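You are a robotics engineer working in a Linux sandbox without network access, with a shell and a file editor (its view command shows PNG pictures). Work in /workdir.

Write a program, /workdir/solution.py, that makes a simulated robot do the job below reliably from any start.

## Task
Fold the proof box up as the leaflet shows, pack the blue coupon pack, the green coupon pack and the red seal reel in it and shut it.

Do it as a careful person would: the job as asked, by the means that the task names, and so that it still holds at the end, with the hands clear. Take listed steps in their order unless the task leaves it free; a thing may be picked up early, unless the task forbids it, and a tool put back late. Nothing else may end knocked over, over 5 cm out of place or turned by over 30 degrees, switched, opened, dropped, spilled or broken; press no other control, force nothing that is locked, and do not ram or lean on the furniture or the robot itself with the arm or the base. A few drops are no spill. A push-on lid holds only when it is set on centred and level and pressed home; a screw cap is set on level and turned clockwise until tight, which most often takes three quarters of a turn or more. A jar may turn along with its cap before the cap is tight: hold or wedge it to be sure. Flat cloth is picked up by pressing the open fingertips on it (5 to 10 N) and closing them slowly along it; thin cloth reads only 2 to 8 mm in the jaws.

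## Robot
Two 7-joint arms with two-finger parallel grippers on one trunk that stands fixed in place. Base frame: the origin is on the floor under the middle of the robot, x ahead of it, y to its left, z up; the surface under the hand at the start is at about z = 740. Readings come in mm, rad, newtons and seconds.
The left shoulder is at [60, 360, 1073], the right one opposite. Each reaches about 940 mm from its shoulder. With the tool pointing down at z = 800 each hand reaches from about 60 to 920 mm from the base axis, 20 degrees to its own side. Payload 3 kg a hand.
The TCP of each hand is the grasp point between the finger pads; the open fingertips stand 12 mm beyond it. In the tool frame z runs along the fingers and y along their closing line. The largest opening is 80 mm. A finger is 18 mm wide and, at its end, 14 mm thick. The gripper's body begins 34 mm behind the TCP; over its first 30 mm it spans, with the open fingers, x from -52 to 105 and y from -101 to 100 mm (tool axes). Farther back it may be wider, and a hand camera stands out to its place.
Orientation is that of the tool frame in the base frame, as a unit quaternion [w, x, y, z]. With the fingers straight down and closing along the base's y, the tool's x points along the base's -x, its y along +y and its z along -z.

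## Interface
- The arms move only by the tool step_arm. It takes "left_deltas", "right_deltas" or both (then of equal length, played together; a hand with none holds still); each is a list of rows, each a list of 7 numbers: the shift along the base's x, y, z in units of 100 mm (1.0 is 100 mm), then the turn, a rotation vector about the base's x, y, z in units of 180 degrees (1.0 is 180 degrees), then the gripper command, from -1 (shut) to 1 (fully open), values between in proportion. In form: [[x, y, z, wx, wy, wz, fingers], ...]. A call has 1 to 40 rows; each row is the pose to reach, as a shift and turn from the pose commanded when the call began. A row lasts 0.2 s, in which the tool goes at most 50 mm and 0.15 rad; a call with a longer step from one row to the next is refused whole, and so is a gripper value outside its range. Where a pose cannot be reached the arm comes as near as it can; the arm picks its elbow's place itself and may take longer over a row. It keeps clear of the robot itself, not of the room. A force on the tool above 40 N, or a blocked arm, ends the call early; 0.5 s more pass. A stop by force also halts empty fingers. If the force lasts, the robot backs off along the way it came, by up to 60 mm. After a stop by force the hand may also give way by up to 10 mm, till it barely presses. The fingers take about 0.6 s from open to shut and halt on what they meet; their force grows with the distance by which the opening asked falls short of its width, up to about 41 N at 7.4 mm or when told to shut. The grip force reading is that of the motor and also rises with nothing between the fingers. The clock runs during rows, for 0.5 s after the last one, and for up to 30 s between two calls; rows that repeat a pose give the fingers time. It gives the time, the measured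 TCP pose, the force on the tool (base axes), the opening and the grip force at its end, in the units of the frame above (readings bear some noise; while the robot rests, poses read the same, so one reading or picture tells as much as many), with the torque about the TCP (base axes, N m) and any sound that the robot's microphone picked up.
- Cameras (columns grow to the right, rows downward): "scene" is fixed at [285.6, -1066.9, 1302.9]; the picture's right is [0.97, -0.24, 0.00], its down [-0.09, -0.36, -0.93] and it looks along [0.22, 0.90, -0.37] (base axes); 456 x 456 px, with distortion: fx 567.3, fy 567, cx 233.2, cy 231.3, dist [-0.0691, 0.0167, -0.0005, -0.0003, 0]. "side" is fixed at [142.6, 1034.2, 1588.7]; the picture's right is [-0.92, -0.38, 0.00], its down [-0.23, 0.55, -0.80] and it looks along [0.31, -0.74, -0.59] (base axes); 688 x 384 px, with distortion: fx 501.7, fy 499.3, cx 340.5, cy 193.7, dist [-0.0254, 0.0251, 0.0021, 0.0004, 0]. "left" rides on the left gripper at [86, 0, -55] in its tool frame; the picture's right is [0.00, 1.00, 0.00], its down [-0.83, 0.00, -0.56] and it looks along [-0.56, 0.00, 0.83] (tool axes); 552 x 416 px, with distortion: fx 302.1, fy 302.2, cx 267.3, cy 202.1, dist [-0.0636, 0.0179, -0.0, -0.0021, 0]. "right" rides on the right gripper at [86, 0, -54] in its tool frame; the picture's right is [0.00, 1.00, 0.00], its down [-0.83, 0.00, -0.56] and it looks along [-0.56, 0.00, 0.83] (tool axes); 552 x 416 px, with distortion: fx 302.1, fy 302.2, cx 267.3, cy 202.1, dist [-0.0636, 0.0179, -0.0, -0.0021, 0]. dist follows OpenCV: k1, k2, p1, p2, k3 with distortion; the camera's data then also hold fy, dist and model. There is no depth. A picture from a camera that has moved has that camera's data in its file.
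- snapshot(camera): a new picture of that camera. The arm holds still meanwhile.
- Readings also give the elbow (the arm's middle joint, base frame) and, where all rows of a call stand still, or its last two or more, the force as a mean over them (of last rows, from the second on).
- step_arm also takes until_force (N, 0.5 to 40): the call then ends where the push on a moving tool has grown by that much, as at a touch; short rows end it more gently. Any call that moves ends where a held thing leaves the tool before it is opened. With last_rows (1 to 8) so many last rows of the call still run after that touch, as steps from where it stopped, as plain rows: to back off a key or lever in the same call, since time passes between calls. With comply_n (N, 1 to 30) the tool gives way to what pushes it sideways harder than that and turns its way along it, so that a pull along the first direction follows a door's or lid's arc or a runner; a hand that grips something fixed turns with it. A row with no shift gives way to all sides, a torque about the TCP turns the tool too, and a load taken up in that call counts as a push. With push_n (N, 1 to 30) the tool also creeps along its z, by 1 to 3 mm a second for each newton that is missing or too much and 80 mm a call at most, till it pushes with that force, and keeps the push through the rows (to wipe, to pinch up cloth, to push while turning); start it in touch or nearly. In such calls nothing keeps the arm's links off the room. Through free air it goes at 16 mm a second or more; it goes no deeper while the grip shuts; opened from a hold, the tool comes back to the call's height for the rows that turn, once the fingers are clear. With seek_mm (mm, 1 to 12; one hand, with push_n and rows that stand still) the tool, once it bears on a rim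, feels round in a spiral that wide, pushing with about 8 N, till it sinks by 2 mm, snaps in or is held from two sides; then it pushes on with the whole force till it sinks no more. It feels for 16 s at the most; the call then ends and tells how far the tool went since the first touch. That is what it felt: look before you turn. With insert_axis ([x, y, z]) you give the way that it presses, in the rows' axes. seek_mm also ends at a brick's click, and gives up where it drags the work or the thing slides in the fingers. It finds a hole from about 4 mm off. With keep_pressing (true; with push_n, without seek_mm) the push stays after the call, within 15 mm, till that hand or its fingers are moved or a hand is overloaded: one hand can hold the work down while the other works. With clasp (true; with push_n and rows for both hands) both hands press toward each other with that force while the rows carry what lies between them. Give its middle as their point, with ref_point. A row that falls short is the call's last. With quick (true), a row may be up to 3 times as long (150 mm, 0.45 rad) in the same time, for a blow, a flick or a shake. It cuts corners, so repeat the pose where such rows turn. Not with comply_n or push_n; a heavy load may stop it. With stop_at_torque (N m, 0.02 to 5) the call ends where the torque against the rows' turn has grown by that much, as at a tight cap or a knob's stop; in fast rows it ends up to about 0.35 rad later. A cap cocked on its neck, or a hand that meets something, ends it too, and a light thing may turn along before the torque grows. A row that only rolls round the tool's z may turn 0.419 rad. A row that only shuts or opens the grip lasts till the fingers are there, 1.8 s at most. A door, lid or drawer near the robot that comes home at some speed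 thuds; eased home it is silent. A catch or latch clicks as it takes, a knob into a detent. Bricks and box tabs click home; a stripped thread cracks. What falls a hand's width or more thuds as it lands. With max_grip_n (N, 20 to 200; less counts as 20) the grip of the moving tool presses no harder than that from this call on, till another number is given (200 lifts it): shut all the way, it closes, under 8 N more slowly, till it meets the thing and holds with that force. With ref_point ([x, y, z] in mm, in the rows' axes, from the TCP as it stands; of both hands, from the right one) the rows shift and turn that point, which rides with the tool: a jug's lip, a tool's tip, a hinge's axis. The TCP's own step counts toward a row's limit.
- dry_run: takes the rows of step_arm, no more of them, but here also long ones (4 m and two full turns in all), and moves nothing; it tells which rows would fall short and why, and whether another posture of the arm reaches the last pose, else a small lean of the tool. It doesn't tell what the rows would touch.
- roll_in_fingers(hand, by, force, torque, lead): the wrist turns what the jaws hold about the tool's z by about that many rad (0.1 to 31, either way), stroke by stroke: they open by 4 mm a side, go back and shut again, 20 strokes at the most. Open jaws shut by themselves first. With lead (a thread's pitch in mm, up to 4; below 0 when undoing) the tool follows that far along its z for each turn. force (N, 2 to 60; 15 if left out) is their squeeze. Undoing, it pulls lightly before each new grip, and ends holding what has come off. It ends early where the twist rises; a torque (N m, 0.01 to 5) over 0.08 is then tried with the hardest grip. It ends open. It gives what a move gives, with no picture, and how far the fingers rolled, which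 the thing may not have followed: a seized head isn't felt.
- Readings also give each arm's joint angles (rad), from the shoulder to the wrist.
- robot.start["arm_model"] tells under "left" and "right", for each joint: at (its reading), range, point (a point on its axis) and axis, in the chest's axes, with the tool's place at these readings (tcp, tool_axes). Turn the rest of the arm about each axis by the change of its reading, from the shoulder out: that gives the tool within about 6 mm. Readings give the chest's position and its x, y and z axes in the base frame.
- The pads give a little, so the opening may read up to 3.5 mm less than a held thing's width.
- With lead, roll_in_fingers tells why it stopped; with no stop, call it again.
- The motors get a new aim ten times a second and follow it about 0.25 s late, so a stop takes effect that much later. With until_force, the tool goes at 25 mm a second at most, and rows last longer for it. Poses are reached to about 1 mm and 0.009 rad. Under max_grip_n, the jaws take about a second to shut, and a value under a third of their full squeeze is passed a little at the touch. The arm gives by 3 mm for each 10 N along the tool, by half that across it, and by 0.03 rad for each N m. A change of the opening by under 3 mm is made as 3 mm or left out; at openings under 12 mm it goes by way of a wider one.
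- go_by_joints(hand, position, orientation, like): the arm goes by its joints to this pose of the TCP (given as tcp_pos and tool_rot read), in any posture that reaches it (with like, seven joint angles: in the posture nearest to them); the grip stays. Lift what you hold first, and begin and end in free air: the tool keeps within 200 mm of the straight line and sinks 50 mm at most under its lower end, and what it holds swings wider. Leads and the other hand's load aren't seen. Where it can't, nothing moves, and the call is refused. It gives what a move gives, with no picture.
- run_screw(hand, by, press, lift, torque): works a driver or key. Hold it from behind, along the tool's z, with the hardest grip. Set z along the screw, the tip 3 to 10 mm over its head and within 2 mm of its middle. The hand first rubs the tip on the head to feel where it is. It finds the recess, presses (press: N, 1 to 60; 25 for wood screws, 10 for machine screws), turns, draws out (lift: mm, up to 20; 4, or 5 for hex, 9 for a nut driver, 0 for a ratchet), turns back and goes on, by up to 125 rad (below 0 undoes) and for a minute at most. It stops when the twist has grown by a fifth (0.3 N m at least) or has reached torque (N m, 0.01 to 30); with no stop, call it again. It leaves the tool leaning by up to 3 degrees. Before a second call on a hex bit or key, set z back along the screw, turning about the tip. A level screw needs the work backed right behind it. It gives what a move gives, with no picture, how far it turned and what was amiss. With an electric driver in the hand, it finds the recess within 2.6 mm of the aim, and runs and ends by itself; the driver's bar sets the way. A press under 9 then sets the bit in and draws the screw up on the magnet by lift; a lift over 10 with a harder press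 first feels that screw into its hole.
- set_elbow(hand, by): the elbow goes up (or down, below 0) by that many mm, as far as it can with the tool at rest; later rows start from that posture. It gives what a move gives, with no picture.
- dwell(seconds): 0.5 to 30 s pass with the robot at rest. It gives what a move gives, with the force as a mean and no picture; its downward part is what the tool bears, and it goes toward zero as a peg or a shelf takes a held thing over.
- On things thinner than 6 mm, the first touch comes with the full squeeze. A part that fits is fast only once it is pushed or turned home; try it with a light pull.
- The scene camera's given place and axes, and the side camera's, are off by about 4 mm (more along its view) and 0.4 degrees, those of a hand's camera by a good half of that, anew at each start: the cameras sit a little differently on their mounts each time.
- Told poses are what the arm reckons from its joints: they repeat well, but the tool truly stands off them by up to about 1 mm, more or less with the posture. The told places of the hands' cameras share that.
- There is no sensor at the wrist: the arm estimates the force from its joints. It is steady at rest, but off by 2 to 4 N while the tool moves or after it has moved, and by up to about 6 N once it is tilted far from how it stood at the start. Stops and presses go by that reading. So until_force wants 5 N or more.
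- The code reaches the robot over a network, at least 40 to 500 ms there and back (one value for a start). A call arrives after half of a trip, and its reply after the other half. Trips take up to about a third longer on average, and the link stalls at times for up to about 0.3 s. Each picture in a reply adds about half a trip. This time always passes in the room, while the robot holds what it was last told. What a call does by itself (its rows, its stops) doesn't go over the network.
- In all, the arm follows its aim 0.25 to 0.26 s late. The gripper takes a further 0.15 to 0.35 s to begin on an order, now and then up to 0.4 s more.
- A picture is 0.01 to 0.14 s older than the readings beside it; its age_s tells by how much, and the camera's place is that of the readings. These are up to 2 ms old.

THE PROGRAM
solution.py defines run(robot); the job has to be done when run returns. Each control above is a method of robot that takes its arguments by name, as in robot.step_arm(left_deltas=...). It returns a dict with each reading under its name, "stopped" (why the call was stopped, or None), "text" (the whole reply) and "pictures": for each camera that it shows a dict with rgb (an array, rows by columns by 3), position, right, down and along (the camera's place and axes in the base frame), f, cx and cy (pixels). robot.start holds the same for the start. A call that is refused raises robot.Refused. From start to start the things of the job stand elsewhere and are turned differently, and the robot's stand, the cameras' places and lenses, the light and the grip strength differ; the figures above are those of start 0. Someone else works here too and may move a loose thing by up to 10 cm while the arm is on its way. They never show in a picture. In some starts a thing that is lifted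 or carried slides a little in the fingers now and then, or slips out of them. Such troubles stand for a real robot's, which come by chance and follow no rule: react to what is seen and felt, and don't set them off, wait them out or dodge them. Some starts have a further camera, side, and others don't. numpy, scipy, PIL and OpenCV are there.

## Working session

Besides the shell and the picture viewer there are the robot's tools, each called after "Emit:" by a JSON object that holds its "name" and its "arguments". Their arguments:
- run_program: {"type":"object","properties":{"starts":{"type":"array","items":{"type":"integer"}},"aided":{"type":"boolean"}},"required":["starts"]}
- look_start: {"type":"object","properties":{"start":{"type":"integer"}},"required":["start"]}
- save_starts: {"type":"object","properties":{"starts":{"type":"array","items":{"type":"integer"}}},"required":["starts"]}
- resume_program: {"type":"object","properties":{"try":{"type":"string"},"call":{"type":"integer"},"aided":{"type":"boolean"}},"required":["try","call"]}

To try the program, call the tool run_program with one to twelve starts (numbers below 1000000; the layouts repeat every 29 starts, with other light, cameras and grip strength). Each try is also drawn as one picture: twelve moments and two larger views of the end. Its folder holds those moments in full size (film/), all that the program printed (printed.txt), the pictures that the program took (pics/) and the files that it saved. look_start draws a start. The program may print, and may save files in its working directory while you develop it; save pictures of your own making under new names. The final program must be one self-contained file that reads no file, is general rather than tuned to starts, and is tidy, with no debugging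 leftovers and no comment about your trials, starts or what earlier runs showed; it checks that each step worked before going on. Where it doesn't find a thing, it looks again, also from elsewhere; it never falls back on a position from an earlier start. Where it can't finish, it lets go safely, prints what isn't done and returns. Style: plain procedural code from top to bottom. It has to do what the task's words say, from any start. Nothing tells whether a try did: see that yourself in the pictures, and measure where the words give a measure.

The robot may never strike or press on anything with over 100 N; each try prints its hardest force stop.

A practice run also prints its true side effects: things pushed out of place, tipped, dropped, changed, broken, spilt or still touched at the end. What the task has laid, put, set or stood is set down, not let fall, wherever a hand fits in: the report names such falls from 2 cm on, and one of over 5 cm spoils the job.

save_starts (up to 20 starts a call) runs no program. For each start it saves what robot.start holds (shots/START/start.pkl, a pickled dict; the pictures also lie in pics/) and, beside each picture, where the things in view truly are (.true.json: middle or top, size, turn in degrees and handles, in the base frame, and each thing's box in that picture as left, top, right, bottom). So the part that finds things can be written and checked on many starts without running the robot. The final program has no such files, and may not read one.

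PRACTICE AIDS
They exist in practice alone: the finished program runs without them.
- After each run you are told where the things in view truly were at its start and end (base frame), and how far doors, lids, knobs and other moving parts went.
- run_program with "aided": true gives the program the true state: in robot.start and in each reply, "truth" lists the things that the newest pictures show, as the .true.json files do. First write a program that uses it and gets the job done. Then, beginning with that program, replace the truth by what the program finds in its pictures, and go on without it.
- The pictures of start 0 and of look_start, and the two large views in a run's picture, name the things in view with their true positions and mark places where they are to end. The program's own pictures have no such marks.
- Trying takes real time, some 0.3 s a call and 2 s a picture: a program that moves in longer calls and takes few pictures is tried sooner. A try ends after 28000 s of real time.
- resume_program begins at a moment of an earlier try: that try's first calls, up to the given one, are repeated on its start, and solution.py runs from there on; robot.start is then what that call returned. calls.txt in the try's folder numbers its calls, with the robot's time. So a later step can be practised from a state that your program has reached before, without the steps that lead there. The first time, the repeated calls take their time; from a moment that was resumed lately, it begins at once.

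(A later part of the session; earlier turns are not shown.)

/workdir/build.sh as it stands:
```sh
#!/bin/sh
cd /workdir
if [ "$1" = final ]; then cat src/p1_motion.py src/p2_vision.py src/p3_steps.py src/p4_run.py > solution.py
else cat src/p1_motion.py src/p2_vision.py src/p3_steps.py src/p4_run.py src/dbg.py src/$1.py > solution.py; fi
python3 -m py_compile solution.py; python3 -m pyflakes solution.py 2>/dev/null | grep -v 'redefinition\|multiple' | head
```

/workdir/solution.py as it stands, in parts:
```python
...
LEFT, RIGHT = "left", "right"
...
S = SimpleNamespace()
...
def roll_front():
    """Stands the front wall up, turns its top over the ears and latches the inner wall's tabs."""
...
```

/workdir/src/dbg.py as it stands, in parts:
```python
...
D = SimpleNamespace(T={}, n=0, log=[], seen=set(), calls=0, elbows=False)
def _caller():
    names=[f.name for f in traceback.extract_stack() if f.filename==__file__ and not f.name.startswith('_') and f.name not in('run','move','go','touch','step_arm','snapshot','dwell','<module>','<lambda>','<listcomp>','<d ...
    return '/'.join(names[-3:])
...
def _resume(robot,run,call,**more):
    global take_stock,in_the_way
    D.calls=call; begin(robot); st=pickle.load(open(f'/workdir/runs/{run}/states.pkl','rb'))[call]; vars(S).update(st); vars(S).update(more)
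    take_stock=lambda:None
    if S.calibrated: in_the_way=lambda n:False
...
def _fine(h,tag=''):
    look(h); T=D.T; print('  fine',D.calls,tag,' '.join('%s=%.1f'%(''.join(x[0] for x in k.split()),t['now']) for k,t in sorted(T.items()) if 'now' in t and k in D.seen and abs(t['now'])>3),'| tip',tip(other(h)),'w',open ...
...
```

Emit:
{"name": "run_program", "arguments": {"starts": [23,27,3,4,12,18], "aided": true}}

```text
start 23: the program ran to its end; ended at 967 s after 486 calls; force stops 2, the hardest at 40 N; side effects: none; picture: runs/074_start23/film.png
truly, at the start (base frame, mm): proof box middle [379.0, -131.0, 741.0], turned -10.0 degrees; blue coupon pack middle [337.0, 336.0, 750.0], turned -132.0 degrees; proof box inside top [380.0, -129.0, 743.0], turned -10.0 degrees; green coupon pack middle [329.0, 477.0, 750.0], turned -114.0 degrees; red seal reel middle [490.0, -344.0, 751.0], turned -74.0 degrees; proof box right front ear middle [474.0, -261.0, 741.0], turned to -0.0 degrees (shut 90.0, open 0.0); leaflet middle [682.0, 134.0, 873.0], turned -83.0 degrees; proof box right side middle [493.0, -150.0, 741.0], turned to 0.0 degrees (shut 90.0, open 0.0); proof box lid flap middle [433.0, 182.0, 741.0], turned to 0.0 degrees (shut 90.0, open 0.0); proof box front wall middle [361.0, -240.0, 741.0], turned to -0.0 degrees (shut 90.0, open 0.0); proof box wall top middle [356.0, -267.0, 741.0], turned to -0.0 degrees (shut 90.0, open 0.0); proof box inner wall middle [352.0, -293.0, 741.0], turned to 0.0 degrees (shut 90.0, open 0.0); proof box right back ear middle [512.0, -41.0, 741.0], turned to 0.0 degrees (shut 90.0, open 0.0); proof box lid middle [416.0, 83.0, 741.0], turned to 0.0 degrees (shut 90.0, open 0.0);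 proof box right lid wing middle [521.0, 68.0, 741.0], turned to 0.0 degrees (shut 90.0, open 0.0); proof box back wall middle [398.0, -21.0, 741.0], turned to -0.0 degrees (shut 90.0, open 0.0)
truly, at the end (base frame, mm): proof box middle [408.0, -122.0, 741.0], turned 0.0 degrees; blue coupon pack middle [435.0, -79.0, 753.0], turned -179.0 degrees; proof box inside top [408.0, -121.0, 743.0], turned 0.0 degrees; green coupon pack middle [437.0, -147.0, 753.0], turned 0.0 degrees; red seal reel middle [353.0, -122.0, 754.0], turned -68.0 degrees; proof box wall top middle [408.0, -206.0, 790.0], turned to 89.8 degrees (shut 90.0, open 0.0); proof box lid middle [408.0, -117.0, 786.0], turned to 92.3 degrees (shut 90.0, open 0.0); proof box inner wall middle [408.0, -202.0, 766.0], turned to 89.3 degrees (shut 90.0, open 0.0); proof box front wall middle [408.0, -209.0, 766.0], turned to 89.4 degrees (shut 90.0, open 0.0); proof box lid flap middle [408.0, -198.0, 763.0], turned to 87.9 degrees (shut 90.0, open 0.0); proof box right front ear middle [471.0, -205.0, 766.0], turned to 89.6 degrees (shut 90.0, open 0.0); proof box right lid wing middle [495.0, -119.0, 767.0], turned to 89.9 degrees (shut 90.0, open 0.0); proof box left front ear middle [346.0, -206.0, 766.0], turned to 89.6 degrees (shut 90.0, open 0.0); proof box right side middle [500.0, -122.0, 766.0], turned to 89.4 degrees (shut 90.0, open 0.0); proof box left lid wing middle [321.0, -120.0, 767.0], turned to 89.4 degrees (shut 90.0, open 0.0); proof box left side middle [316.0, -123.0, 766.0], turned to 89.4 degrees (shut 90.0, open 0.0)
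truly, parts that move: proof box right front ear turns from 90 (shut) to 0 (open) degrees: -0 at the start, -27.9 to 143.4 on the way, 89.6 at the end; proof box right side turns from 90 (shut) to 0 (open) degrees: 0 at the start, 0 to 146.5 on the way, 89.4 at the end; proof box lid flap turns from 90 (shut) to 0 (open) degrees: 0 at the start, 0 to 117.2 on the way, 87.9 at the end; proof box front wall turns from 90 (shut) to 0 (open) degrees: -0 at the start, -0 to 91.1 on the way, 89.4 at the end; proof box wall top turns from 90 (shut) to 0 (open) degrees: -0 at the start, -0 to 97 on the way, 89.8 at the end; proof box inner wall turns from 90 (shut) to 0 (open) degrees: 0 at the start, 0 to 108.6 on the way, 89.3 at the end; proof box right back ear turns from 90 (shut) to 0 (open) degrees: 0 at the start, -27.9 to 151.8 on the way, 89.6 at the end; proof box lid turns from 90 (shut) to 0 (open) degrees: 0 at the start, -0.2 to 92.3 on the way, 92.3 at the end
e/fold_lengthwise: [ 400.8 -115.6   -0.4] err [0.5 1.2 0.3] | ns=87 fs=88 | TRUE rbe=-13 rfe=-13 rs=87
  #178 go_by_joints right 
#180 fold_ears: [ 400.9 -115.4   -0.4] err [0.1 1.2 0.2] | ns=88 fs=88 | TRUE lbe=88 lfe=83 rbe=88 rfe=83
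#207 raise_front: [ 400.9 -115.4   -0.6] err [0.1 1.1 0.2] | fw=18 ns=88 fs=88 | TRUE fw=14 wt=7
  #224 [432] do_the_job/persist/roll_front stopped in row 10 (right hand): the force on the tool changed by as much as was asked; the commanded heard: click, click ('r', [400.0, -199.0, 757.0], [-1.1, -2.1, 2.8])
  #231 go_by_joints right 
#233 roll_front: [ 401.4 -115.3   -0.6] err [0.1 0.7 0.1] |  | TRUE fw=89 iw=90 lfe=90 ls=89 rfe=90 rs=89 wt=89
  #265 go_by_joints left 
#267 fold_back_wall/lay_lid_back: [ 401.7 -117.6   -0.7] err [0.1 0.8 0.3] | bw=1 lid=5 | TRUE lid=4
  #295 go_by_joints right 
#297 fold_wing/fold_lengthwise: [ 403.6 -118.4   -0.5] err [0.4 0.8 0.2] | bw=2 lid=5 nw=-1 | TRUE 
  #326 go_by_joints right 
#328 fold_wing/fold_lengthwise: [ 406.3 -119.2   -0.2] err [0.6 0.2 0.2] | bw=3 lid=4 nw=98 | TRUE llw=90
  #356 go_by_joints left 
#358 fold_wing/fold_lengthwise: [ 406.2 -118.4    0.1] err [0.6 0.2 0.4] | bw=4 lid=4 nw=98 fw=91 | TRUE rlw=90
  #385 go_by_joints left 
#387 fold_flap: [ 406.8 -119.1    0.6] err [0.5 0.2 0.9] | bw=6 lid=3 flap=68 nw=97 fw=91 | TRUE lf=68
#390 pack: [ 406.9 -119.5    0.5] err [ 0.6 -0.1  0.8] | bw=6 lid=3 flap=68 nw=97 fw=91 | TRUE 
  #393 sight blue [336.8 336.3] 48 err (array([-0.2,  0.3]), 750, 0)
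  #407 sight blue [433.1 -78.3] 0 err (array([-1.9,  0.7]), 753, 0)
  #411 go_by_joints left 
#413 pack: [ 407.4 -119.4    0.4] err [0.  0.  0.7] | bw=5 lid=3 flap=68 nw=97 fw=91 | TRUE 
#416 pack: [ 407.3 -119.4    0.4] err [-0.  -0.   0.7] | bw=5 lid=3 flap=68 nw=97 fw=91 | TRUE 
  #419 sight gree [329.  477.9] 68 err (array([0. , 0.9]), 750, 2)
  #433 sight gree [ 434.5 -144.2] 0 err (array([-0.5, -0.2]), 753, 1)
  #437 go_by_joints left 
#439 pack: [ 407.4 -119.4    0.5] err [-0.   0.2  0.8] | bw=6 lid=3 flap=68 nw=97 fw=91 | TRUE 
#442 pack: [ 407.3 -119.4    0.4] err [-0.   0.2  0.7] | bw=6 lid=3 flap=68 nw=97 fw=91 | TRUE 
  #445 sight red  [ 487. -398.] 0 err (array([1., 1.]), 751, 70)
  #458 sight red  [ 353.8 -117.9] -90 err (array([0.8, 1.1]), 754, -22)
#462 pack: [ 407.3 -119.4    0.5] err [-0.1  0.2  0.8] | bw=6 lid=3 flap=68 nw=97 fw=91 | TRUE 
  #484 go_by_joints left 
#486 shut: [ 408.  -121.9    0.4] err [0.3 0.5 0.1] | bw=90 lid=87 | TRUE lid=92 lf=88
RESULT None

start 27: the program ran to its end; ended at 984 s after 574 calls; force stops 2, the hardest at 47 N; side effects: none; picture: runs/074_start27/film.png
truly, at the start (base frame, mm): proof box middle [614.0, -26.0, 741.0], turned 50.0 degrees; blue coupon pack middle [736.0, 325.0, 750.0], turned -136.0 degrees; proof box inside top [612.0, -25.0, 743.0], turned 50.0 degrees; green coupon pack middle [519.0, 465.0, 750.0], turned 172.0 degrees; red seal reel middle [598.0, -354.0, 751.0], turned 96.0 degrees; proof box left side middle [539.0, -115.0, 741.0], turned to 0.0 degrees (shut 90.0, open 0.0); proof box left front ear middle [626.0, -187.0, 741.0], turned to -0.0 degrees (shut 90.0, open 0.0); proof box left back ear middle [455.0, -44.0, 741.0], turned to 0.0 degrees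 (shut 90.0, open 0.0); proof box front wall middle [699.0, -98.0, 741.0], turned to -0.0 degrees (shut 90.0, open 0.0); proof box wall top middle [720.0, -115.0, 741.0], turned to -0.0 degrees (shut 90.0, open 0.0); proof box inner wall middle [740.0, -133.0, 741.0], turned to 0.0 degrees (shut 90.0, open 0.0); proof box right lid wing middle [513.0, 195.0, 741.0], turned to 0.0 degrees (shut 90.0, open 0.0); proof box back wall middle [529.0, 45.0, 741.0], turned to -0.0 degrees (shut 90.0, open 0.0); proof box right back ear middle [603.0, 133.0, 741.0], turned to 0.0 degrees (shut 90.0, open 0.0); proof box right side middle [688.0, 62.0, 741.0], turned to 0.0 degrees (shut 90.0, open 0.0); proof box right front ear middle [774.0, -10.0, 741.0], turned to -0.0 degrees (shut 90.0, open 0.0)
truly, at the end (base frame, mm): proof box middle [572.0, -138.0, 741.0], turned 0.0 degrees; blue coupon pack middle [597.0, -90.0, 753.0], turned -179.0 degrees; proof box inside top [572.0, -136.0, 743.0], turned 0.0 degrees; green coupon pack middle [598.0, -159.0, 753.0], turned -180.0 degrees; red seal reel middle [518.0, -135.0, 754.0], turned 97.0 degrees; proof box lid flap middle [571.0, -79.0, 946.0], turned to 52.5 degrees (shut 90.0, open 0.0); proof box lid middle [571.0, -41.0, 859.0], turned to 51.6 degrees (shut 90.0, open 0.0); proof box right lid wing middle [658.0, -60.0, 857.0], turned to 89.5 degrees (shut 90.0, open 0.0); proof box left lid wing middle [484.0, -61.0, 857.0], turned to 88.7 degrees (shut 90.0, open 0.0); proof box wall top middle [572.0, -221.0, 789.0], turned to 91.6 degrees (shut 90.0, open 0.0); proof box inner wall middle [572.0, -217.0, 766.0], turned to 87.6 degrees (shut 90.0, open 0.0); proof box front wall middle [572.0, -224.0, 766.0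], turned to 89.4 degrees (shut 90.0, open 0.0); proof box right front ear middle [634.0, -221.0, 766.0], turned to 89.6 degrees (shut 90.0, open 0.0); proof box left front ear middle [510.0, -221.0, 765.0], turned to 89.6 degrees (shut 90.0, open 0.0); proof box right side middle [663.0, -137.0, 766.0], turned to 89.9 degrees (shut 90.0, open 0.0); proof box left side middle [480.0, -138.0, 766.0], turned to 90.2 degrees (shut 90.0, open 0.0)
truly, parts that move: proof box left side turns from 90 (shut) to 0 (open) degrees: 0 at the start, 0 to 143.9 on the way, 90.2 at the end; proof box left front ear turns from 90 (shut) to 0 (open) degrees: -0 at the start, -21.8 to 144.7 on the way, 89.6 at the end; proof box left back ear turns from 90 (shut) to 0 (open) degrees: 0 at the start, -21.8 to 153.5 on the way, 88.7 at the end; proof box front wall turns from 90 (shut) to 0 (open) degrees: -0 at the start, -0 to 91.6 on the way, 89.4 at the end; proof box wall top turns from 90 (shut) to 0 (open) degrees: -0 at the start, -0 to 97.2 on the way, 91.6 at the end; proof box inner wall turns from 90 (shut) to 0 (open) degrees: 0 at the start, 0 to 110.5 on the way, 87.6 at the end; proof box right lid wing turns from 90 (shut) to 0 (open) degrees: 0 at the start, 0 to 151.9 on the way, 89.5 at the end; proof box back wall turns from 90 (shut) to 0 (open) degrees: -0 at the start, -0.6 to 90.6 on the way, 52.4 at the end
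 | bw=0 lid=4 flap=68 nw=89 fw=90 | TRUE 
  #392 sight blue [735.2 324.2] 44 err (array([-0.8, -0.8]), 750, 0)
  #407 sight blue [590.  -72.2] 0 err (array([-0. , -1.2]), 753, -2)
#412 pack: [ 564.4 -114.5    0.9] err [-1.   2.1 -0. ] | bw=0 lid=5 flap=68 nw=89 fw=90 | TRUE 
#415 pack: [ 564.2 -114.2    0.9] err [-1.2  2.5 -0.1] | bw=0 lid=5 flap=68 nw=89 fw=90 | TRUE 
  #418 sight gree [518.1 464.8] -7 err (array([-0.9, -0.2]), 750, 1)
pack green coupon pack: the green coupon pack is not where it was
  TROUBLE 432 [('pack', 748), ('sight_closely', 1390), ('sight_closely', 687)]
#441 persist: [ 564.4 -114.2    0.9] err [-1.   2.4 -0.1] | bw=0 lid=5 flap=68 nw=89 fw=90 | TRUE 
#444 pack: [ 564.4 -114.     0.9] err [-1.   2.6 -0.1] | bw=0 lid=5 flap=69 nw=89 fw=90 | TRUE 
  #458 sight gree [ 592.9 -139.2] 0 err (array([0.9, 0.8]), 753, 0)
  #473 sight gree [ 592.3 -138.6] 0 err (array([0.3, 1.4]), 753, -1)
#478 pack: [ 564.3 -114.2    0.9] err [-1.1  2.4 -0.1] | bw=0 lid=5 flap=68 nw=89 fw=90 | TRUE 
#481 pack: [ 564.3 -114.2    0.9] err [-1.1  2.4 -0.1] | bw=0 lid=6 flap=68 nw=89 fw=90 | TRUE 
  #484 sight red  [ 599. -398.] 0 err (array([0., 3.]), 751, 84)
  #497 sight red  [ 511.3 -113. ] 0 err (array([-0.7,  3. ]), 754, 83)
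#501 pack: [ 564.3 -114.1    0.9] err [-1.   2.5 -0.1] | bw=1 lid=5 flap=69 nw=89 fw=90 | TRUE 
#537 shut: [ 565.7 -122.1    0.9] err [-0.6  3.1 -0.3] | bw=55 lid=48 | TRUE iw=88 lid=51 lf=52
  #546 [937] persist/shut/swing stopped in row 16 (left hand): the force on the tool passed its limit at 46 N (the readings are from ('l', [569.0, -53.0, 865.0], [-0.6, -0.7, 0.5])
shut: stopped in row 16 (left hand): the force on the tool passed its limit at 46 N (the readings are from after the stop); the commanded pose is now the measured one
  TROUBLE 546 [('shut', 1173), ('swing', 1168), ('go', 176), ('move', 171)]
#555 persist: [ 568.8 -127.     0.6] err [-0.5  3.1  0. ] | bw=55 lid=48 | TRUE 
  #564 [970] persist/shut/swing stopped in row 16 (left hand): the force on the tool passed its limit at 47 N (the readings are from ('l', [572.0, -61.0, 866.0], [-0.3, 0.6, 1.8])
shut: stopped in row 16 (left hand): the force on the tool passed its limit at 47 N (the readings are from after the stop); the commanded pose is now the measured one
  TROUBLE 564 [('shut', 1173), ('swing', 1168), ('go', 176), ('move', 171)]
  #572 go_by_joints left 
#574 persist: [ 571.4 -134.8    0.3] err [-0.3  2.9  0. ] | bw=55 lid=48 | TRUE 
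RESULT the lid is not shut

start 3: the program ran to its end; ended at 512 s after 284 calls; force stops 0; side effects: none; picture: runs/074_start3/film.png
truly, at the start (base frame, mm): proof box middle [687.0, -70.0, 741.0], turned 11.0 degrees; blue coupon pack middle [582.0, 476.0, 750.0], turned 107.0 degrees; proof box inside top [687.0, -68.0, 743.0], turned 11.0 degrees; green coupon pack middle [789.0, 371.0, 750.0], turned 68.0 degrees; red seal reel middle [589.0, -322.0, 751.0], turned 131.0 degrees; proof box lid flap middle [627.0, 242.0, 741.0], turned to 0.0 degrees (shut 90.0, open 0.0); proof box left lid wing middle [542.0, 126.0, 741.0], turned to 0.0 degrees (shut 90.0, open 0.0); proof box lid middle [646.0, 142.0, 741.0], turned to 0.0 degrees (shut 90.0, open 0.0); proof box left side middle [573.0, -92.0, 741.0], turned to 0.0 degrees (shut 90.0, open 0.0); proof box left front ear middle [595.0, -202.0, 741.0], turned to -0.0 degrees (shut 90.0, open 0.0); proof box right lid wing middle [749.0, 165.0, 741.0], turned to 0.0 degrees (shut 90.0, open 0.0); proof box left back ear middle [553.0, 16.0, 741.0], turned to 0.0 degrees (shut 90.0, open 0.0); proof box back wall middle [666.0, 39.0, 741.0], turned to -0.0 degrees (shut 90.0, open 0.0); proof box front wall middle [708.0, -179.0, 741.0], turned to -0.0 degrees (shut 90.0, open 0.0); proof box wall top middle [713.0, -206.0, 741.0], turned to -0.0 degrees (shut 90.0, open 0.0); proof box inner wall middle [718.0, -232.0, 741.0], turned to 0.0 degrees (shut 90.0, open 0.0)
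truly, at the end (base frame, mm): proof box middle [572.0, -125.0, 742.0], turned 0.0 degrees; blue coupon pack middle [582.0, 476.0, 750.0], turned 107.0 degrees; proof box inside top [572.0, -123.0, 743.0], turned 0.0 degrees; green coupon pack middle [789.0, 371.0, 750.0], turned 68.0 degrees; red seal reel middle [588.0, -400.0, 751.0], turned 131.0 degrees; proof box inner wall middle [573.0, -256.0, 781.0], turned to 50.1 degrees (shut 90.0, open 0.0); proof box right front ear middle [637.0, -212.0, 767.0], turned to 81.9 degrees (shut 90.0, open 0.0); proof box left front ear middle [508.0, -213.0, 768.0], turned to 82.7 degrees (shut 90.0, open 0.0); proof box right side middle [665.0, -125.0, 766.0], turned to 86.9 degrees (shut 90.0, open 0.0); proof box lid middle [571.0, 91.0, 741.0], turned to 0.1 degrees (shut 90.0, open 0.0); proof box front wall middle [573.0, -235.0, 747.0], turned to 12.9 degrees (shut 90.0, open 0.0); proof box wall top middle [573.0, -261.0, 755.0], turned to 42.4 degrees (shut 90.0, open 0.0); proof box left side middle [479.0, -126.0, 766.0], turned to 85.4 degrees (shut 90.0, open 0.0); proof box right lid wing middle [676.0, 95.0, 742.0], turned to 0.2 degrees (shut 90.0, open 0.0); proof box right back ear middle [637.0, -40.0, 767.0], turned to 87.4 degrees (shut 90.0, open 0.0); proof box lid flap middle [570.0, 192.0, 742.0], turned to 0.2 degrees (shut 90.0, open 0.0)
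truly, parts that move: proof box lid flap turns from 90 (shut) to 0 (open) degrees: 0 at the start, 0 to 0.2 on the way, 0.2 at the end; proof box left lid wing turns from 90 (shut) to 0 (open) degrees: 0 at the start, 0 to 0.6 on the way, 0.6 at the end; proof box lid turns from 90 (shut) to 0 (open) degrees: 0 at the start, -0.2 to 3.2 on the way, 0.1 at the end; proof box left side turns from 90 (shut) to 0 (open) degrees: 0 at the start, 0 to 143.5 on the way, 85.4 at the end; proof box left front ear turns from 90 (shut) to 0 (open) degrees: -0 at the start, -20.7 to 143.2 on the way, 82.7 at the end; proof box right lid wing turns from 90 (shut) to 0 (open) degrees: 0 at the start, 0 to 0.2 on the way, 0.2 at the end; proof box left back ear turns from 90 (shut) to 0 (open) degrees: 0 at the start, -20.7 to 152.6 on the way, 88 at the end; proof box back wall turns from 90 (shut) to 0 (open) degrees: -0 at the start, -1 to 2.5 on the way, -0.1 at the end
#12 take_stock/take_stock: [686.5 -68.3  10.9] err [-0.2  1.7  0.1] |  | TRUE 
stock: goal [ 570 -114    0] edge 448.0 {'blue': [578.0, 477.0], 'gree': [782.0, 374.0], 'red ': [587.0, -320.0]}
  #15 sight red  [ 589.5 -320.9] 0 err (array([0.5, 1.1]), 751, 49)
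#37 slide_box: [ 569.6 -118.5    1.2] err [-0.8  1.8  0.1] |  | TRUE 
#50 calibrate_cameras: [ 568.9 -120.     1.1] err [-1.5  0.3  0. ] |  | TRUE 
  #82 go_by_joints left 
#84 fold_side/fold_lengthwise: [ 570.5 -119.2    0.9] err [-1.3  0.3 -0. ] | ns=87 | TRUE lbe=-8 lfe=-8 ls=85
#112 fold_side/fold_lengthwise: [ 569.9 -120.2    0.8] err [-0.9  0.2  0. ] | ns=86 fs=87 | TRUE rbe=-13 rfe=-13 rs=87
#154 fold_ears: [ 569.4 -120.4    0.7] err [-1.3  0.  -0. ] | ns=87 fs=88 | TRUE lfe=83 rbe=88 rfe=82
#182 raise_front: [ 569.6 -120.5    0.5] err [-1.2  0.1 -0. ] | fw=16 ns=87 fs=87 | TRUE fw=15 wt=5
#215 roll_front: [ 568.7 -122.5    0.2] err [-1.7 -0.  -0.1] | fw=51 wt=55 iw=58 ns=88 fs=88 | TRUE fw=51 iw=63 rfe=85 wt=53
#250 roll_front: [ 570.4 -125.3    0.3] err [-1.2  0.2 -0. ] | fw=18 wt=-2 iw=93 ns=87 fs=88 | TRUE fw=13 iw=50 rfe=82 wt=42
  #282 go_by_joints right 
#284 roll_front: [ 570.6 -125.1    0.4] err [-1.8  0.4 -0.1] | fw=18 wt=8 iw=83 ns=87 fs=88 | TRUE 
RESULT the front wall is not latched; the box is not folded, packed or shut

start 4: the program ran to its end; ended at 37 s after 34 calls; force stops 0; side effects: none; picture: runs/074_start4/film.png
truly, at the start (base frame, mm): proof box middle [588.0, -153.0, 741.0], turned 26.0 degrees; blue coupon pack middle [544.0, 230.0, 750.0], turned -22.0 degrees; proof box inside top [588.0, -151.0, 743.0], turned 26.0 degrees; green coupon pack middle [838.0, 262.0, 750.0], turned 137.0 degrees; red seal reel middle [554.0, -556.0, 751.0], turned 60.0 degrees; proof box left front ear middle [535.0, -305.0, 741.0], turned to -0.0 degrees (shut 90.0, open 0.0); proof box wall top middle [650.0, -277.0, 741.0], turned to -0.0 degrees (shut 90.0, open 0.0); proof box front wall middle [637.0, -252.0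, 741.0], turned to -0.0 degrees (shut 90.0, open 0.0); proof box inner wall middle [662.0, -301.0, 741.0], turned to -0.0 degrees (shut 90.0, open 0.0); proof box lid flap middle [447.0, 131.0, 741.0], turned to 0.0 degrees (shut 90.0, open 0.0); proof box left side middle [485.0, -204.0, 741.0], turned to 0.0 degrees (shut 90.0, open 0.0); proof box lid middle [492.0, 41.0, 741.0], turned to -0.0 degrees (shut 90.0, open 0.0); proof box right lid wing middle [586.0, 91.0, 741.0], turned to 0.0 degrees (shut 90.0, open 0.0); proof box left lid wing middle [396.0, -3.0, 741.0], turned to 0.0 degrees (shut 90.0, open 0.0); proof box right front ear middle [742.0, -202.0, 741.0], turned to -0.0 degrees (shut 90.0, open 0.0); proof box left back ear middle [436.0, -105.0, 741.0], turned to 0.0 degrees (shut 90.0, open 0.0)
truly, at the end (base frame, mm): proof box middle [588.0, -153.0, 741.0], turned 26.0 degrees; blue coupon pack middle [544.0, 230.0, 750.0], turned -22.0 degrees; proof box inside top [588.0, -151.0, 743.0], turned 26.0 degrees; green coupon pack middle [838.0, 262.0, 750.0], turned 137.0 degrees; red seal reel middle [554.0, -556.0, 751.0], turned 60.0 degrees; proof box right lid wing middle [586.0, 91.0, 741.0], turned to 0.0 degrees (shut 90.0, open 0.0); proof box front wall middle [637.0, -252.0, 741.0], turned to -0.0 degrees (shut 90.0, open 0.0); proof box lid middle [492.0, 41.0, 741.0], turned to -0.0 degrees (shut 90.0, open 0.0); proof box right back ear middle [643.0, -3.0, 741.0], turned to 0.0 degrees (shut 90.0, open 0.0); proof box left front ear middle [535.0, -305.0, 741.0], turned to -0.0 degrees (shut 90.0, open 0.0); proof box back wall middle [539.0, -54.0, 741.0], turned to -0.0 degrees (shut 90.0, open 0.0); proof box left side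 middle [485.0, -204.0, 741.0], turned to 0.0 degrees (shut 90.0, open 0.0); proof box wall top middle [650.0, -277.0, 741.0], turned to -0.0 degrees (shut 90.0, open 0.0); proof box inner wall middle [662.0, -301.0, 741.0], turned to -0.0 degrees (shut 90.0, open 0.0); proof box lid flap middle [447.0, 131.0, 741.0], turned to 0.0 degrees (shut 90.0, open 0.0); proof box right front ear middle [742.0, -202.0, 741.0], turned to -0.0 degrees (shut 90.0, open 0.0)
truly, parts that move: proof box left front ear turns from 90 (shut) to 0 (open) degrees: -0 at the start, -0 to -0 on the way, -0 at the end; proof box wall top turns from 90 (shut) to 0 (open) degrees: -0 at the start, -0 to -0 on the way, -0 at the end; proof box front wall turns from 90 (shut) to 0 (open) degrees: -0 at the start, -0 to -0 on the way, -0 at the end; proof box inner wall turns from 90 (shut) to 0 (open) degrees: -0 at the start, -0 to -0 on the way, -0 at the end; proof box lid flap turns from 90 (shut) to 0 (open) degrees: 0 at the start, 0 to 0 on the way, 0 at the end; proof box left side turns from 90 (shut) to 0 (open) degrees: 0 at the start, 0 to 0 on the way, 0 at the end; proof box lid turns from 90 (shut) to 0 (open) degrees: -0 at the start, -0 to -0 on the way, -0 at the end; proof box right lid wing turns from 90 (shut) to 0 (open) degrees: 0 at the start, 0 to 0 on the way, 0 at the end
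#12 take_stock/take_stock: [ 588.7 -152.9   26.5] err [ 0.4 -0.3  0.2] |  | TRUE 
stock: goal [ 570 -114    0] edge 448.0 {'blue': [543.0, 225.0], 'gree': [833.0, 256.0], 'red ': [554.0, -553.0]}
park blue coupon pack: there is no free place for the blue coupon pack
  TROUBLE 12 [('park', 785)]
#19 persist: [ 588.8 -153.    26.5] err [ 0.5 -0.4  0.1] |  | TRUE 
park blue coupon pack: there is no free place for the blue coupon pack
  TROUBLE 19 [('park', 785)]
#26 persist: [ 588.7 -153.    26.5] err [ 0.4 -0.4  0.2] |  | TRUE 
park blue coupon pack: there is no free place for the blue coupon pack
  TROUBLE 26 [('park', 785)]
#33 persist: [ 588.7 -153.    26.5] err [ 0.4 -0.4  0.1] |  | TRUE 
park blue coupon pack: there is no free place for the blue coupon pack
  TROUBLE 33 [('park', 785)]
ABORTED

start 12: the program ran to its end; ended at 783 s after 499 calls; force stops 1, the hardest at 40 N; side effects: none; picture: runs/074_start12/film.png
truly, at the start (base frame, mm): proof box middle [548.0, -133.0, 741.0], turned 24.0 degrees; blue coupon pack middle [536.0, 328.0, 750.0], turned 10.0 degrees; proof box inside top [547.0, -131.0, 743.0], turned 24.0 degrees; green coupon pack middle [809.0, 259.0, 750.0], turned 40.0 degrees; red seal reel middle [561.0, -519.0, 751.0], turned -153.0 degrees; proof box front wall middle [593.0, -234.0, 741.0], turned to -0.0 degrees (shut 90.0, open 0.0); proof box left front ear middle [488.0, -282.0, 741.0], turned to -0.0 degrees (shut 90.0, open 0.0); proof box wall top middle [604.0, -259.0, 741.0], turned to -0.0 degrees (shut 90.0, open 0.0); proof box left side middle [442.0, -180.0, 741.0], turned to 0.0 degrees (shut 90.0, open 0.0); proof box inner wall middle [615.0, -284.0, 741.0], turned to -0.0 degrees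 (shut 90.0, open 0.0); proof box right front ear middle [699.0, -189.0, 741.0], turned to -0.0 degrees (shut 90.0, open 0.0); proof box right side middle [653.0, -86.0, 741.0], turned to 0.0 degrees (shut 90.0, open 0.0); proof box back wall middle [503.0, -32.0, 741.0], turned to -0.0 degrees (shut 90.0, open 0.0); proof box left back ear middle [397.0, -79.0, 741.0], turned to 0.0 degrees (shut 90.0, open 0.0); proof box lid flap middle [419.0, 157.0, 741.0], turned to 0.0 degrees (shut 90.0, open 0.0); proof box right lid wing middle [555.0, 111.0, 741.0], turned to 0.0 degrees (shut 90.0, open 0.0)
truly, at the end (base frame, mm): proof box middle [510.0, -121.0, 741.0], turned 1.0 degrees; blue coupon pack middle [536.0, -80.0, 753.0], turned 1.0 degrees; proof box inside top [510.0, -120.0, 743.0], turned 1.0 degrees; green coupon pack middle [537.0, -148.0, 753.0], turned 2.0 degrees; proof box wall top middle [511.0, -205.0, 790.0], turned to 89.1 degrees (shut 90.0, open 0.0); proof box lid middle [510.0, -114.0, 790.0], turned to 92.2 degrees (shut 90.0, open 0.0); proof box lid flap middle [511.0, -197.0, 771.0], turned to 87.3 degrees (shut 90.0, open 0.0); proof box inner wall middle [511.0, -201.0, 766.0], turned to 90.0 degrees (shut 90.0, open 0.0); proof box front wall middle [511.0, -208.0, 766.0], turned to 89.4 degrees (shut 90.0, open 0.0); proof box right front ear middle [574.0, -204.0, 766.0], turned to 89.6 degrees (shut 90.0, open 0.0); proof box right lid wing middle [597.0, -116.0, 772.0], turned to 89.5 degrees (shut 90.0, open 0.0); proof box left front ear middle [449.0, -206.0, 766.0], turned to 89.6 degrees (shut 90.0, open 0.0); proof box right side middle [602.0, -120.0, 766.0], turned to 89.4 degrees (shut 90.0, open 0.0); proof box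 left lid wing middle [423.0, -119.0, 772.0], turned to 89.4 degrees (shut 90.0, open 0.0); proof box left side middle [419.0, -123.0, 766.0], turned to 89.4 degrees (shut 90.0, open 0.0); proof box back wall middle [509.0, -34.0, 766.0], turned to 87.3 degrees (shut 90.0, open 0.0)
truly, parts that move: proof box front wall turns from 90 (shut) to 0 (open) degrees: -0 at the start, -0 to 91.4 on the way, 89.4 at the end; proof box left front ear turns from 90 (shut) to 0 (open) degrees: -0 at the start, -23.6 to 144.2 on the way, 89.6 at the end; proof box wall top turns from 90 (shut) to 0 (open) degrees: -0 at the start, -0 to 97.5 on the way, 89.1 at the end; proof box left side turns from 90 (shut) to 0 (open) degrees: 0 at the start, -0.3 to 144.6 on the way, 89.4 at the end; proof box inner wall turns from 90 (shut) to 0 (open) degrees: -0 at the start, -0 to 109.5 on the way, 90 at the end; proof box right front ear turns from 90 (shut) to 0 (open) degrees: -0 at the start, -27.7 to 143.4 on the way, 89.6 at the end; proof box right side turns from 90 (shut) to 0 (open) degrees: 0 at the start, 0 to 146.1 on the way, 89.4 at the end; proof box back wall turns from 90 (shut) to 0 (open) degrees: -0 at the start, -0.4 to 90.5 on the way, 87.3 at the end
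.1] | bw=2 lid=6 flap=68 nw=91 fw=92 | TRUE lf=70
#337 pack: [ 510.2 -118.5    0.8] err [ 0.5 -1.9 -0.1] | bw=1 lid=6 flap=68 nw=91 fw=92 | TRUE 
  #340 sight blue [536.7 326.5] 9 err (array([ 0.7, -1.5]), 750, -1)
  #354 sight blue [535.1 -76.1] 0 err (array([0.1, 0.9]), 753, -1)
#359 pack: [ 510.3 -118.8    0.8] err [ 0.3 -1.7  0.2] | bw=2 lid=6 flap=68 nw=91 fw=92 | TRUE 
#362 pack: [ 510.3 -118.8    0.8] err [ 0.3 -1.7  0.2] | bw=2 lid=6 flap=68 nw=91 fw=92 | TRUE 
  #366 sight gree [809.3 260. ] 40 err (array([0.3, 1. ]), 750, 0)
  #374 [596] persist/pack/set_down stopped in row 12 (left hand): the held thing left the tool; the commanded pose is now the measured  ('l', [627.0, -11.0, 839.0], [-1.2, 2.0, 1.1])
pack green coupon pack: stopped in row 12 (left hand): the held thing left the tool; the commanded pose is now the measured one
  TROUBLE 374 [('pack', 747), ('set_down', 727), ('go', 176), ('move', 171)]
#382 persist: [ 510.2 -118.7    0.8] err [ 0.2 -1.5  0.1] | bw=4 lid=4 flap=69 nw=91 fw=92 | TRUE 
#385 pack: [ 510.2 -118.8    0.8] err [ 0.2 -1.6  0.1] | bw=4 lid=3 flap=69 nw=91 fw=92 | TRUE 
  #399 sight gree [655.6  33.2] 17 err (array([0.6, 1.2]), 750, -1)
  #406 [635] persist/pack/set_down stopped in row 4 (left hand): the held thing left the tool; the commanded pose is now the measured o ('l', [656.0, 33.0, 836.0], [-1.6, -0.9, -0.7])
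pack green coupon pack: stopped in row 4 (left hand): the held thing left the tool; the commanded pose is now the measured one
  TROUBLE 406 [('pack', 747), ('set_down', 726), ('go', 176), ('move', 171)]
  #413 go_by_joints left 
#415 persist: [ 510.3 -118.5    0.8] err [ 0.2 -1.4  0.1] | bw=3 lid=4 flap=69 nw=91 fw=92 | TRUE 
#418 pack: [ 510.2 -118.5    0.8] err [ 0.2 -1.4  0.1] | bw=3 lid=4 flap=69 nw=91 fw=92 | TRUE 
  #432 sight gree [654.7  34.9] 18 err (array([-0.3,  0.9]), 750, -1)
  #447 sight gree [ 537.5 -144.2] 2 err (array([0.5, 0.8]), 753, 0)
#452 pack: [ 510.3 -120.     0.7] err [ 0.2 -1.6 -0.1] | bw=2 lid=6 flap=68 nw=91 fw=92 | TRUE 
#455 pack: [ 510.4 -120.1    0.8] err [ 0.2 -1.7 -0.1] | bw=2 lid=6 flap=68 nw=91 fw=92 | TRUE 
  #458 sight red  [ 560.4 -520.3] -90 err (array([-0.6, -1.3]), 751, 63)
  #471 sight red  [ 458.4 -121.8] 0 err (array([-0.6, -1.8]), 754, -22)
#475 pack: [ 510.4 -120.2    0.8] err [ 0.2 -1.8 -0.1] | bw=1 lid=7 flap=68 nw=91 fw=92 | TRUE 
  #497 go_by_joints left 
#499 shut: [ 510.7 -122.5    0.6] err [ 0.5 -1.4  0. ] | bw=88 lid=89 | TRUE lid=92 lf=87
RESULT None

start 18: the program ran to its end; ended at 505 s after 285 calls; force stops 1, the hardest at 40 N; side effects: none; picture: runs/074_start18/film.png
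truly, at the start (base frame, mm): proof box middle [629.0, -157.0, 741.0], turned -7.0 degrees; blue coupon pack middle [672.0, 329.0, 750.0], turned -96.0 degrees; proof box inside top [629.0, -155.0, 743.0], turned -7.0 degrees; green coupon pack middle [772.0, 292.0, 750.0], turned -128.0 degrees; red seal reel middle [763.0, -362.0, 751.0], turned -142.0 degrees; proof box left lid wing middle [552.0, 75.0, 741.0], turned to 0.0 degrees (shut 90.0, open 0.0); proof box lid flap middle [670.0, 158.0, 741.0], turned to 0.0 degrees (shut 90.0, open 0.0); proof box left front ear middle [500.0, -253.0, 741.0], turned to -0.0 degrees (shut 90.0, open 0.0); proof box lid middle [657.0, 58.0, 741.0], turned to 0.0 degrees (shut 90.0, open 0.0); proof box left side middle [514.0, -142.0, 741.0], turned to 0.0 degrees (shut 90.0, open 0.0); proof box front wall middle [615.0, -266.0, 741.0], turned to -0.0 degrees (shut 90.0, open 0.0); proof box wall top middle [611.0, -294.0, 741.0], turned to -0.0 degrees (shut 90.0, open 0.0); proof box inner wall middle [608.0, -320.0, 741.0], turned to 0.0 degrees (shut 90.0, open 0.0); proof box left back ear middle [528.0, -32.0, 741.0], turned to 0.0 degrees (shut 90.0, open 0.0); proof box back wall middle [643.0, -47.0, 741.0], turned to -0.0 degrees (shut 90.0, open 0.0); proof box right lid wing middle [762.0, 48.0, 741.0], turned to 0.0 degrees (shut 90.0, open 0.0)
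truly, at the end (base frame, mm): proof box middle [572.0, -114.0, 742.0], turned 0.0 degrees; blue coupon pack middle [672.0, 329.0, 750.0], turned -96.0 degrees; proof box inside top [572.0, -112.0, 743.0], turned 0.0 degrees; green coupon pack middle [772.0, 292.0, 750.0], turned -128.0 degrees; red seal reel middle [756.0, -416.0, 751.0], turned -142.0 degrees; proof box inner wall middle [572.0, -254.0, 781.0], turned to 28.6 degrees (shut 90.0, open 0.0); proof box right front ear middle [636.0, -200.0, 768.0], turned to 83.9 degrees (shut 90.0, open 0.0); proof box left front ear middle [507.0, -201.0, 767.0], turned to 83.3 degrees (shut 90.0, open 0.0); proof box right side middle [665.0, -114.0, 766.0], turned to 85.9 degrees (shut 90.0, open 0.0); proof box lid middle [571.0, 102.0, 741.0], turned to 0.0 degrees (shut 90.0, open 0.0); proof box front wall middle [572.0, -224.0, 747.0], turned to 12.4 degrees (shut 90.0, open 0.0); proof box wall top middle [572.0, -250.0, 755.0], turned to 43.9 degrees (shut 90.0, open 0.0); proof box left side middle [478.0, -114.0, 766.0], turned to 86.1 degrees (shut 90.0, open 0.0); proof box right back ear middle [638.0, -29.0, 767.0], turned to 86.0 degrees (shut 90.0, open 0.0); proof box right lid wing middle [677.0, 105.0, 742.0], turned to 0.2 degrees (shut 90.0, open 0.0); proof box lid flap middle [571.0, 203.0, 742.0], turned to 0.2 degrees (shut 90.0, open 0.0)
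truly, parts that move: proof box left lid wing turns from 90 (shut) to 0 (open) degrees: 0 at the start, 0 to 0.2 on the way, 0.2 at the end; proof box lid flap turns from 90 (shut) to 0 (open) degrees: 0 at the start, 0 to 1.4 on the way, 0.2 at the end; proof box left front ear turns from 90 (shut) to 0 (open) degrees: -0 at the start, -24.6 to 143.9 on the way, 83.3 at the end; proof box lid turns from 90 (shut) to 0 (open) degrees: 0 at the start, -0.9 to 0.3 on the way, 0 at the end; proof box left side turns from 90 (shut) to 0 (open) degrees: 0 at the start, 0 to 144.9 on the way, 86.1 at the end; proof box front wall turns from 90 (shut) to 0 (open) degrees: -0 at the start, -0.3 to 91.1 on the way, 12.4 at the end; proof box wall top turns from 90 (shut) to 0 (open) degrees: -0 at the start, -0 to 97.9 on the way, 43.9 at the end; proof box inner wall turns from 90 (shut) to 0 (open) degrees: 0 at the start, 0 to 67.9 on the way, 28.6 at the end
#13 take_stock/take_stock: [ 629.7 -155.    -7.3] err [0.7 1.5 0. ] |  | TRUE 
stock: goal [ 570 -114    0] edge 448.0 {'blue': [669.0, 330.0], 'gree': [768.0, 296.0], 'red ': [760.0, -360.0]}
  #17 sight red  [ 763.8 -362.1] 45 err (array([ 0.8, -0.1]), 751, 7)
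#39 slide_box: [ 573.7 -113.3   -2. ] err [0.5 1.3 0.1] |  | TRUE 
#52 calibrate_cameras: [ 573.7 -113.9   -2. ] err [0.5 0.6 0.1] |  | TRUE 
  #84 go_by_joints left 
#86 fold_side/fold_lengthwise: [ 575.1 -112.9   -2.2] err [0.4 0.8 0.1] | ns=87 | TRUE lbe=-11 lfe=-11 ls=86
#115 fold_side/fold_lengthwise: [ 575.  -114.1   -2.2] err [0.6 1.1 0.2] | ns=87 fs=87 | TRUE rbe=-10 rfe=-10 rs=86
#157 fold_ears: [ 576.2 -113.8   -2. ] err [0.7 0.8 0.2] | ns=87 fs=87 | TRUE lbe=87 lfe=83 rbe=87 rfe=84
#184 raise_front: [ 576.3 -113.3   -2.5] err [0.6 0.9 0. ] | fw=18 ns=87 fs=87 | TRUE fw=15 wt=7
  #199 [354] do_the_job/persist/roll_front stopped in row 3 (left hand): the force on the tool passed its limit at 40 N (the readings are from  ('r', [573.0, -190.0, 760.0], [2.8, -2.1, -1.1])
roll front: stopped in row 3 (left hand): the force on the tool passed its limit at 40 N (the readings are from after the stop); the commanded pose is now the measured one
  TROUBLE 199 [('roll_front', 1059), ('go', 176), ('move', 171)]
#208 persist: [ 586.1 -101.3   -1.1] err [0.7 0.9 0. ] | fw=76 wt=3 iw=5 ns=87 fs=87 | TRUE fw=48 iw=37 wt=56
#218 slide_box: [ 571.5 -112.8    0.1] err [0.7 1.4 0.2] | fw=69 wt=10 iw=13 ns=87 fs=87 | TRUE 
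#251 roll_front: [ 571.7 -113.2    0.1] err [0.5 1.  0.1] | fw=17 wt=0 iw=70 ns=87 fs=87 | TRUE fw=13 iw=28 wt=44
  #283 go_by_joints right 
#285 roll_front: [ 572.1 -113.4    0.2] err [0.4 0.9 0. ] | fw=17 wt=0 iw=70 ns=87 fs=87 | TRUE 
RESULT the front wall is not latched; the box is not folded, packed or shut
```

```bash
cd /workdir
sed -n 1055,1062p solution.py; grep -n 'def roll_front' solution.py; sed -n 180,222p runs/074_start3/calls.txt | tr '\n' ';'; echo; sed -n 183,203p runs/074_start18/calls.txt | tr '\n' ';'; grep -n 'roll_front\|shut' runs/074_start27/printed.txt runs/074_start12/printed.txt | cut -c1-260
```

```text
        passed = sum(position[2] > measured(RIGHT)[0][2] for position, _, _ in way)
        way = way[max(0, passed - 1):]
        go(RIGHT, shifted(RIGHT, UP * 3))
    go(RIGHT, pose(-57, 12, 33), pose(-57, 8.5, 33), pose(-57, 8.5, 33), step=2)
    go(RIGHT, *[pose(width - 90, 8.5, width) for width in (28, 28, 23, 23, 18, 18, 13, 13)])
    for y in (-83.5, -85, -86.5):
        go(RIGHT, on_box((0, y, 8.5), tool(180), 13))
        grip(RIGHT, 0)
1023:def roll_front():
180 322.5 s step_arm;181 322.7 s snapshot;182 323.1 s snapshot;183 326.7 s step_arm;184 328.2 s step_arm;185 329.3 s step_arm;186 331.3 s step_arm;187 332.7 s step_arm;188 334.4 s step_arm;189 335.6 s step_arm;190 338.5 s step_arm;191 341.1 s step_arm;192 343.2 s step_arm;193 347.0 s step_arm;194 348.8 s step_arm;195 351.6 s step_arm;196 352.6 s step_arm;197 354.6 s step_arm;198 355.9 s step_arm;199 358.7 s step_arm;200 359.7 s step_arm;201 361.8 s step_arm;202 363.1 s step_arm;203 366.0 s step_arm;204 367.0 s step_arm;205 368.7 s step_arm;206 370.5 s step_arm;207 373.2 s step_arm;208 374.1 s step_arm;209 376.2 s step_arm;210 377.3 s step_arm;211 378.9 s step_arm;212 380.2 s step_arm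;213 383.5 s step_arm;214 383.8 s snapshot;215 384.2 s snapshot;216 387.7 s step_arm;217 389.4 s step_arm;218 390.5 s step_arm;219 392.4 s step_arm;220 393.7 s step_arm;221 395.5 s step_arm;222 396.6 s step_arm;
183 323.6 s snapshot;184 324.0 s snapshot;185 327.6 s step_arm;186 329.1 s step_arm;187 330.2 s step_arm;188 332.1 s step_arm;189 333.4 s step_arm;190 335.1 s step_arm;191 336.2 s step_arm;192 339.1 s step_arm;193 341.6 s step_arm;194 343.7 s step_arm;195 346.5 s step_arm;196 347.9 s step_arm;197 350.6 s step_arm;198 352.4 s step_arm;199 353.6 s step_arm;200 353.9 s snapshot;201 355.3 s step_arm;202 357.0 s step_arm;203 359.1 s step_arm;runs/074_start27/printed.txt:12:  #200 [347] do_the_job/persist/roll_front stopped in row 15 (right hand): the held thing left the tool; the commanded pose is now the measured ('r', [566.0, -191.0, 767.0], [0.3, 0.1, 0.8])
runs/074_start27/printed.txt:13:  #202 [351] do_the_job/persist/roll_front stopped in row 8 (right hand): the held thing left the tool; the commanded pose is now the measured  ('r', [565.0, -200.0, 760.0], [-1.2, 3.2, 0.7])
runs/074_start27/printed.txt:14:#222 roll_front: [ 566.2 -118.6   -0. ] err [-0.5  0.7  0. ] | fw=92 wt=78 iw=91 ns=89 fs=91 | TRUE fw=90 iw=108 lfe=90 ls=88 rfe=90 rs=89 wt=70
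runs/074_start27/printed.txt:15:  #243 [422] do_the_job/persist/roll_front stopped in row 10 (right hand): the force on the tool changed by as much as was asked; the commanded heard: click, click ('r', [566.0, -203.0, 757.0], [-2.4, 1.6, 4.6])
runs/074_start27/printed.txt:16:#251 roll_front: [ 566.9 -118.5   -0.1] err [-0.9  1.6 -0. ] |  | TRUE iw=90 wt=89
runs/074_start27/printed.txt:41:#537 shut: [ 565.7 -122.1    0.9] err [-0.6  3.1 -0.3] | bw=55 lid=48 | TRUE iw=88 lid=51 lf=52
runs/074_start27/printed.txt:42:  #546 [937] persist/shut/swing stopped in row 16 (left hand): the force on the tool passed its limit at 46 N (the readings are from ('l', [569.0, -53.0, 865.0], [-0.6, -0.7, 0.5])
runs/074_start27/printed.txt:43:shut: stopped in row 16 (left hand): the force on the tool passed its limit at 46 N (the readings are from after the stop); the commanded pose is now the measured one
runs/074_start27/printed.txt:44:  TROUBLE 546 [('shut', 1173), ('swing', 1168), ('go', 176), ('move', 171)]
runs/074_start27/printed.txt:46:  #564 [970] persist/shut/swing stopped in row 16 (left hand): the force on the tool passed its limit at 47 N (the readings are from ('l', [572.0, -61.0, 866.0], [-0.3, 0.6, 1.8])
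runs/074_start27/printed.txt:47:shut: stopped in row 16 (left hand): the force on the tool passed its limit at 47 N (the readings are from after the stop); the commanded pose is now the measured one
runs/074_start27/printed.txt:48:  TROUBLE 564 [('shut', 1173), ('swing', 1168), ('go', 176), ('move', 171)]
runs/074_start27/printed.txt:51:RESULT the lid is not shut
runs/074_start12/printed.txt:14:  #196 [307] do_the_job/persist/roll_front stopped in row 8 (right hand): the held thing left the tool; the commanded pose is now the measured  ('r', [504.0, -198.0, 761.0], [1.3, 0.6, -1.6])
runs/074_start12/printed.txt:15:  #200 [313] do_the_job/persist/roll_front  heard: click, click ('r', [506.0, -197.0, 757.0], [-6.3, 0.8, 23.1])
runs/074_start12/printed.txt:16:#208 roll_front: [ 506.2 -115.8   -0. ] err [ 0.4 -1.3 -0.1] |  | TRUE fw=89 iw=90 lfe=90 ls=89 rfe=90 rs=89 wt=89
runs/074_start12/printed.txt:50:#499 shut: [ 510.7 -122.5    0.6] err [ 0.5 -1.4  0. ] | bw=88 lid=89 | TRUE lid=92 lf=87
```

```bash
cd /workdir; python3 - <<'E'
s=open('src/dbg.py').read()
s=s.replace("def _caller():","""import builtins
def print(*a):
    with open('dbg.txt','a') as f: builtins.print(*a,file=f)
    if str(a[0]).startswith(('RESULT','ABORTED')): builtins.print(*a)
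def _caller():""",1)
s+='''def _trace(hand,eye,names,scene=False):
    """peek after each move of `hand` made inside the named functions"""
    global move
    inner=move
    def traced(ways,**kw):
        r=inner(ways,**kw)
        st=[f for f in traceback.extract_stack() if f.name in names]
        if st and list(ways)==[hand] and sum(f.name=='traced' for f in traceback.extract_stack())==1:
            _fine(eye,f'L{st[-1].lineno} {"STOP" if r else ""}')
            if scene: S.robot.r.snapshot(camera='scene'); D.calls+=1
        return r
    move=traced
'''
open('src/dbg.py','w').write(s)
E
cat > src/t3.py <<'E'
def run(robot):
    _resume(robot,'074_start3',182); _trace(RIGHT,LEFT,['roll_front'])
    roll_front()
E
./build.sh t3; sed -n 1023,1075p solution.py | cat -n | sed 's/^ *\([0-9]*\)/\1+1022/' | cut -c1-110 | sed -n '15,52p'
```

```text
15+1022	    go(RIGHT, pose(-220, 110, 0, 15), pose(-220, 25, 0, 15))
16+1022	    go(RIGHT, pose(-215, 10, 0, 15), step=8)
17+1022	    way = []
18+1022	    for angle in range(10, 91, 8):
19+1022	        cos, sin = cos_sin(angle)
20+1022	        way.append(pose(-100.5 - 100 * cos - 1.5 * sin, max(10, 100 * sin - 13), 0, 15 * min(1, (90 - 
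21+1022	    go(RIGHT, *way)
22+1022	    way = [face(angle, 32 + angle / 8) for angle in range(10, 91, 10)]
23+1022	    go(RIGHT, *[pose(y - 14, height, 0) for y, height in way])
24+1022	    go(RIGHT, *[pose(*face(90, 31), width) for width in (15, 30, 45, 56, 56, 56, 56)])
25+1022	    way = []
26+1022	    for angle, gap, radius in ((100, 16, 32), (110, 12, 33), (120, 8, 34), (130, 5, 35),
27+1022	                               (140, 3, 37), (148, 2, 39), (154, 2, 41), (158, 2, 42)):
28+1022	        y, height = face(angle, radius)
29+1022	        way.append(pose(y, height, y + 88 + gap))
30+1022	    for _ in range(8):
31+1022	        if not go(RIGHT, *way, until_force=16, step=4):
32+1022	            break
33+1022	        passed = sum(position[2] > measured(RIGHT)[0][2] for position, _, _ in way)
34+1022	        way = way[max(0, passed - 1):]
35+1022	        go(RIGHT, shifted(RIGHT, UP * 3))
36+1022	    go(RIGHT, pose(-57, 12, 33), pose(-57, 8.5, 33), pose(-57, 8.5, 33), step=2)
37+1022	    go(RIGHT, *[pose(width - 90, 8.5, width) for width in (28, 28, 23, 23, 18, 18, 13, 13)])
38+1022	    for y in (-83.5, -85, -86.5):
39+1022	        go(RIGHT, on_box((0, y, 8.5), tool(180), 13))
40+1022	        grip(RIGHT, 0)
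41+1022	        if opening(RIGHT) < 11:  # the tabs are over their slots: the palm presses them home
42+1022	            grip(RIGHT, 12.5)
43+1022	            touch(RIGHT, shifted(RIGHT, -UP * 14), push=25)
44+1022	        if latched():
45+1022	            break
46+1022	    go(RIGHT, on_box((0, -83.5, 9), tool(180), 13))
47+1022	    grip(RIGHT, 80)
48+1022	    rise(RIGHT, 75)
49+1022	    let_up(LEFT)
50+1022	    S.angles.update(dict.fromkeys(FRONT, 90))
51+1022	    if latched():
52+1022	        S.angles.update(dict.fromkeys(SIDES, 89.5))
```

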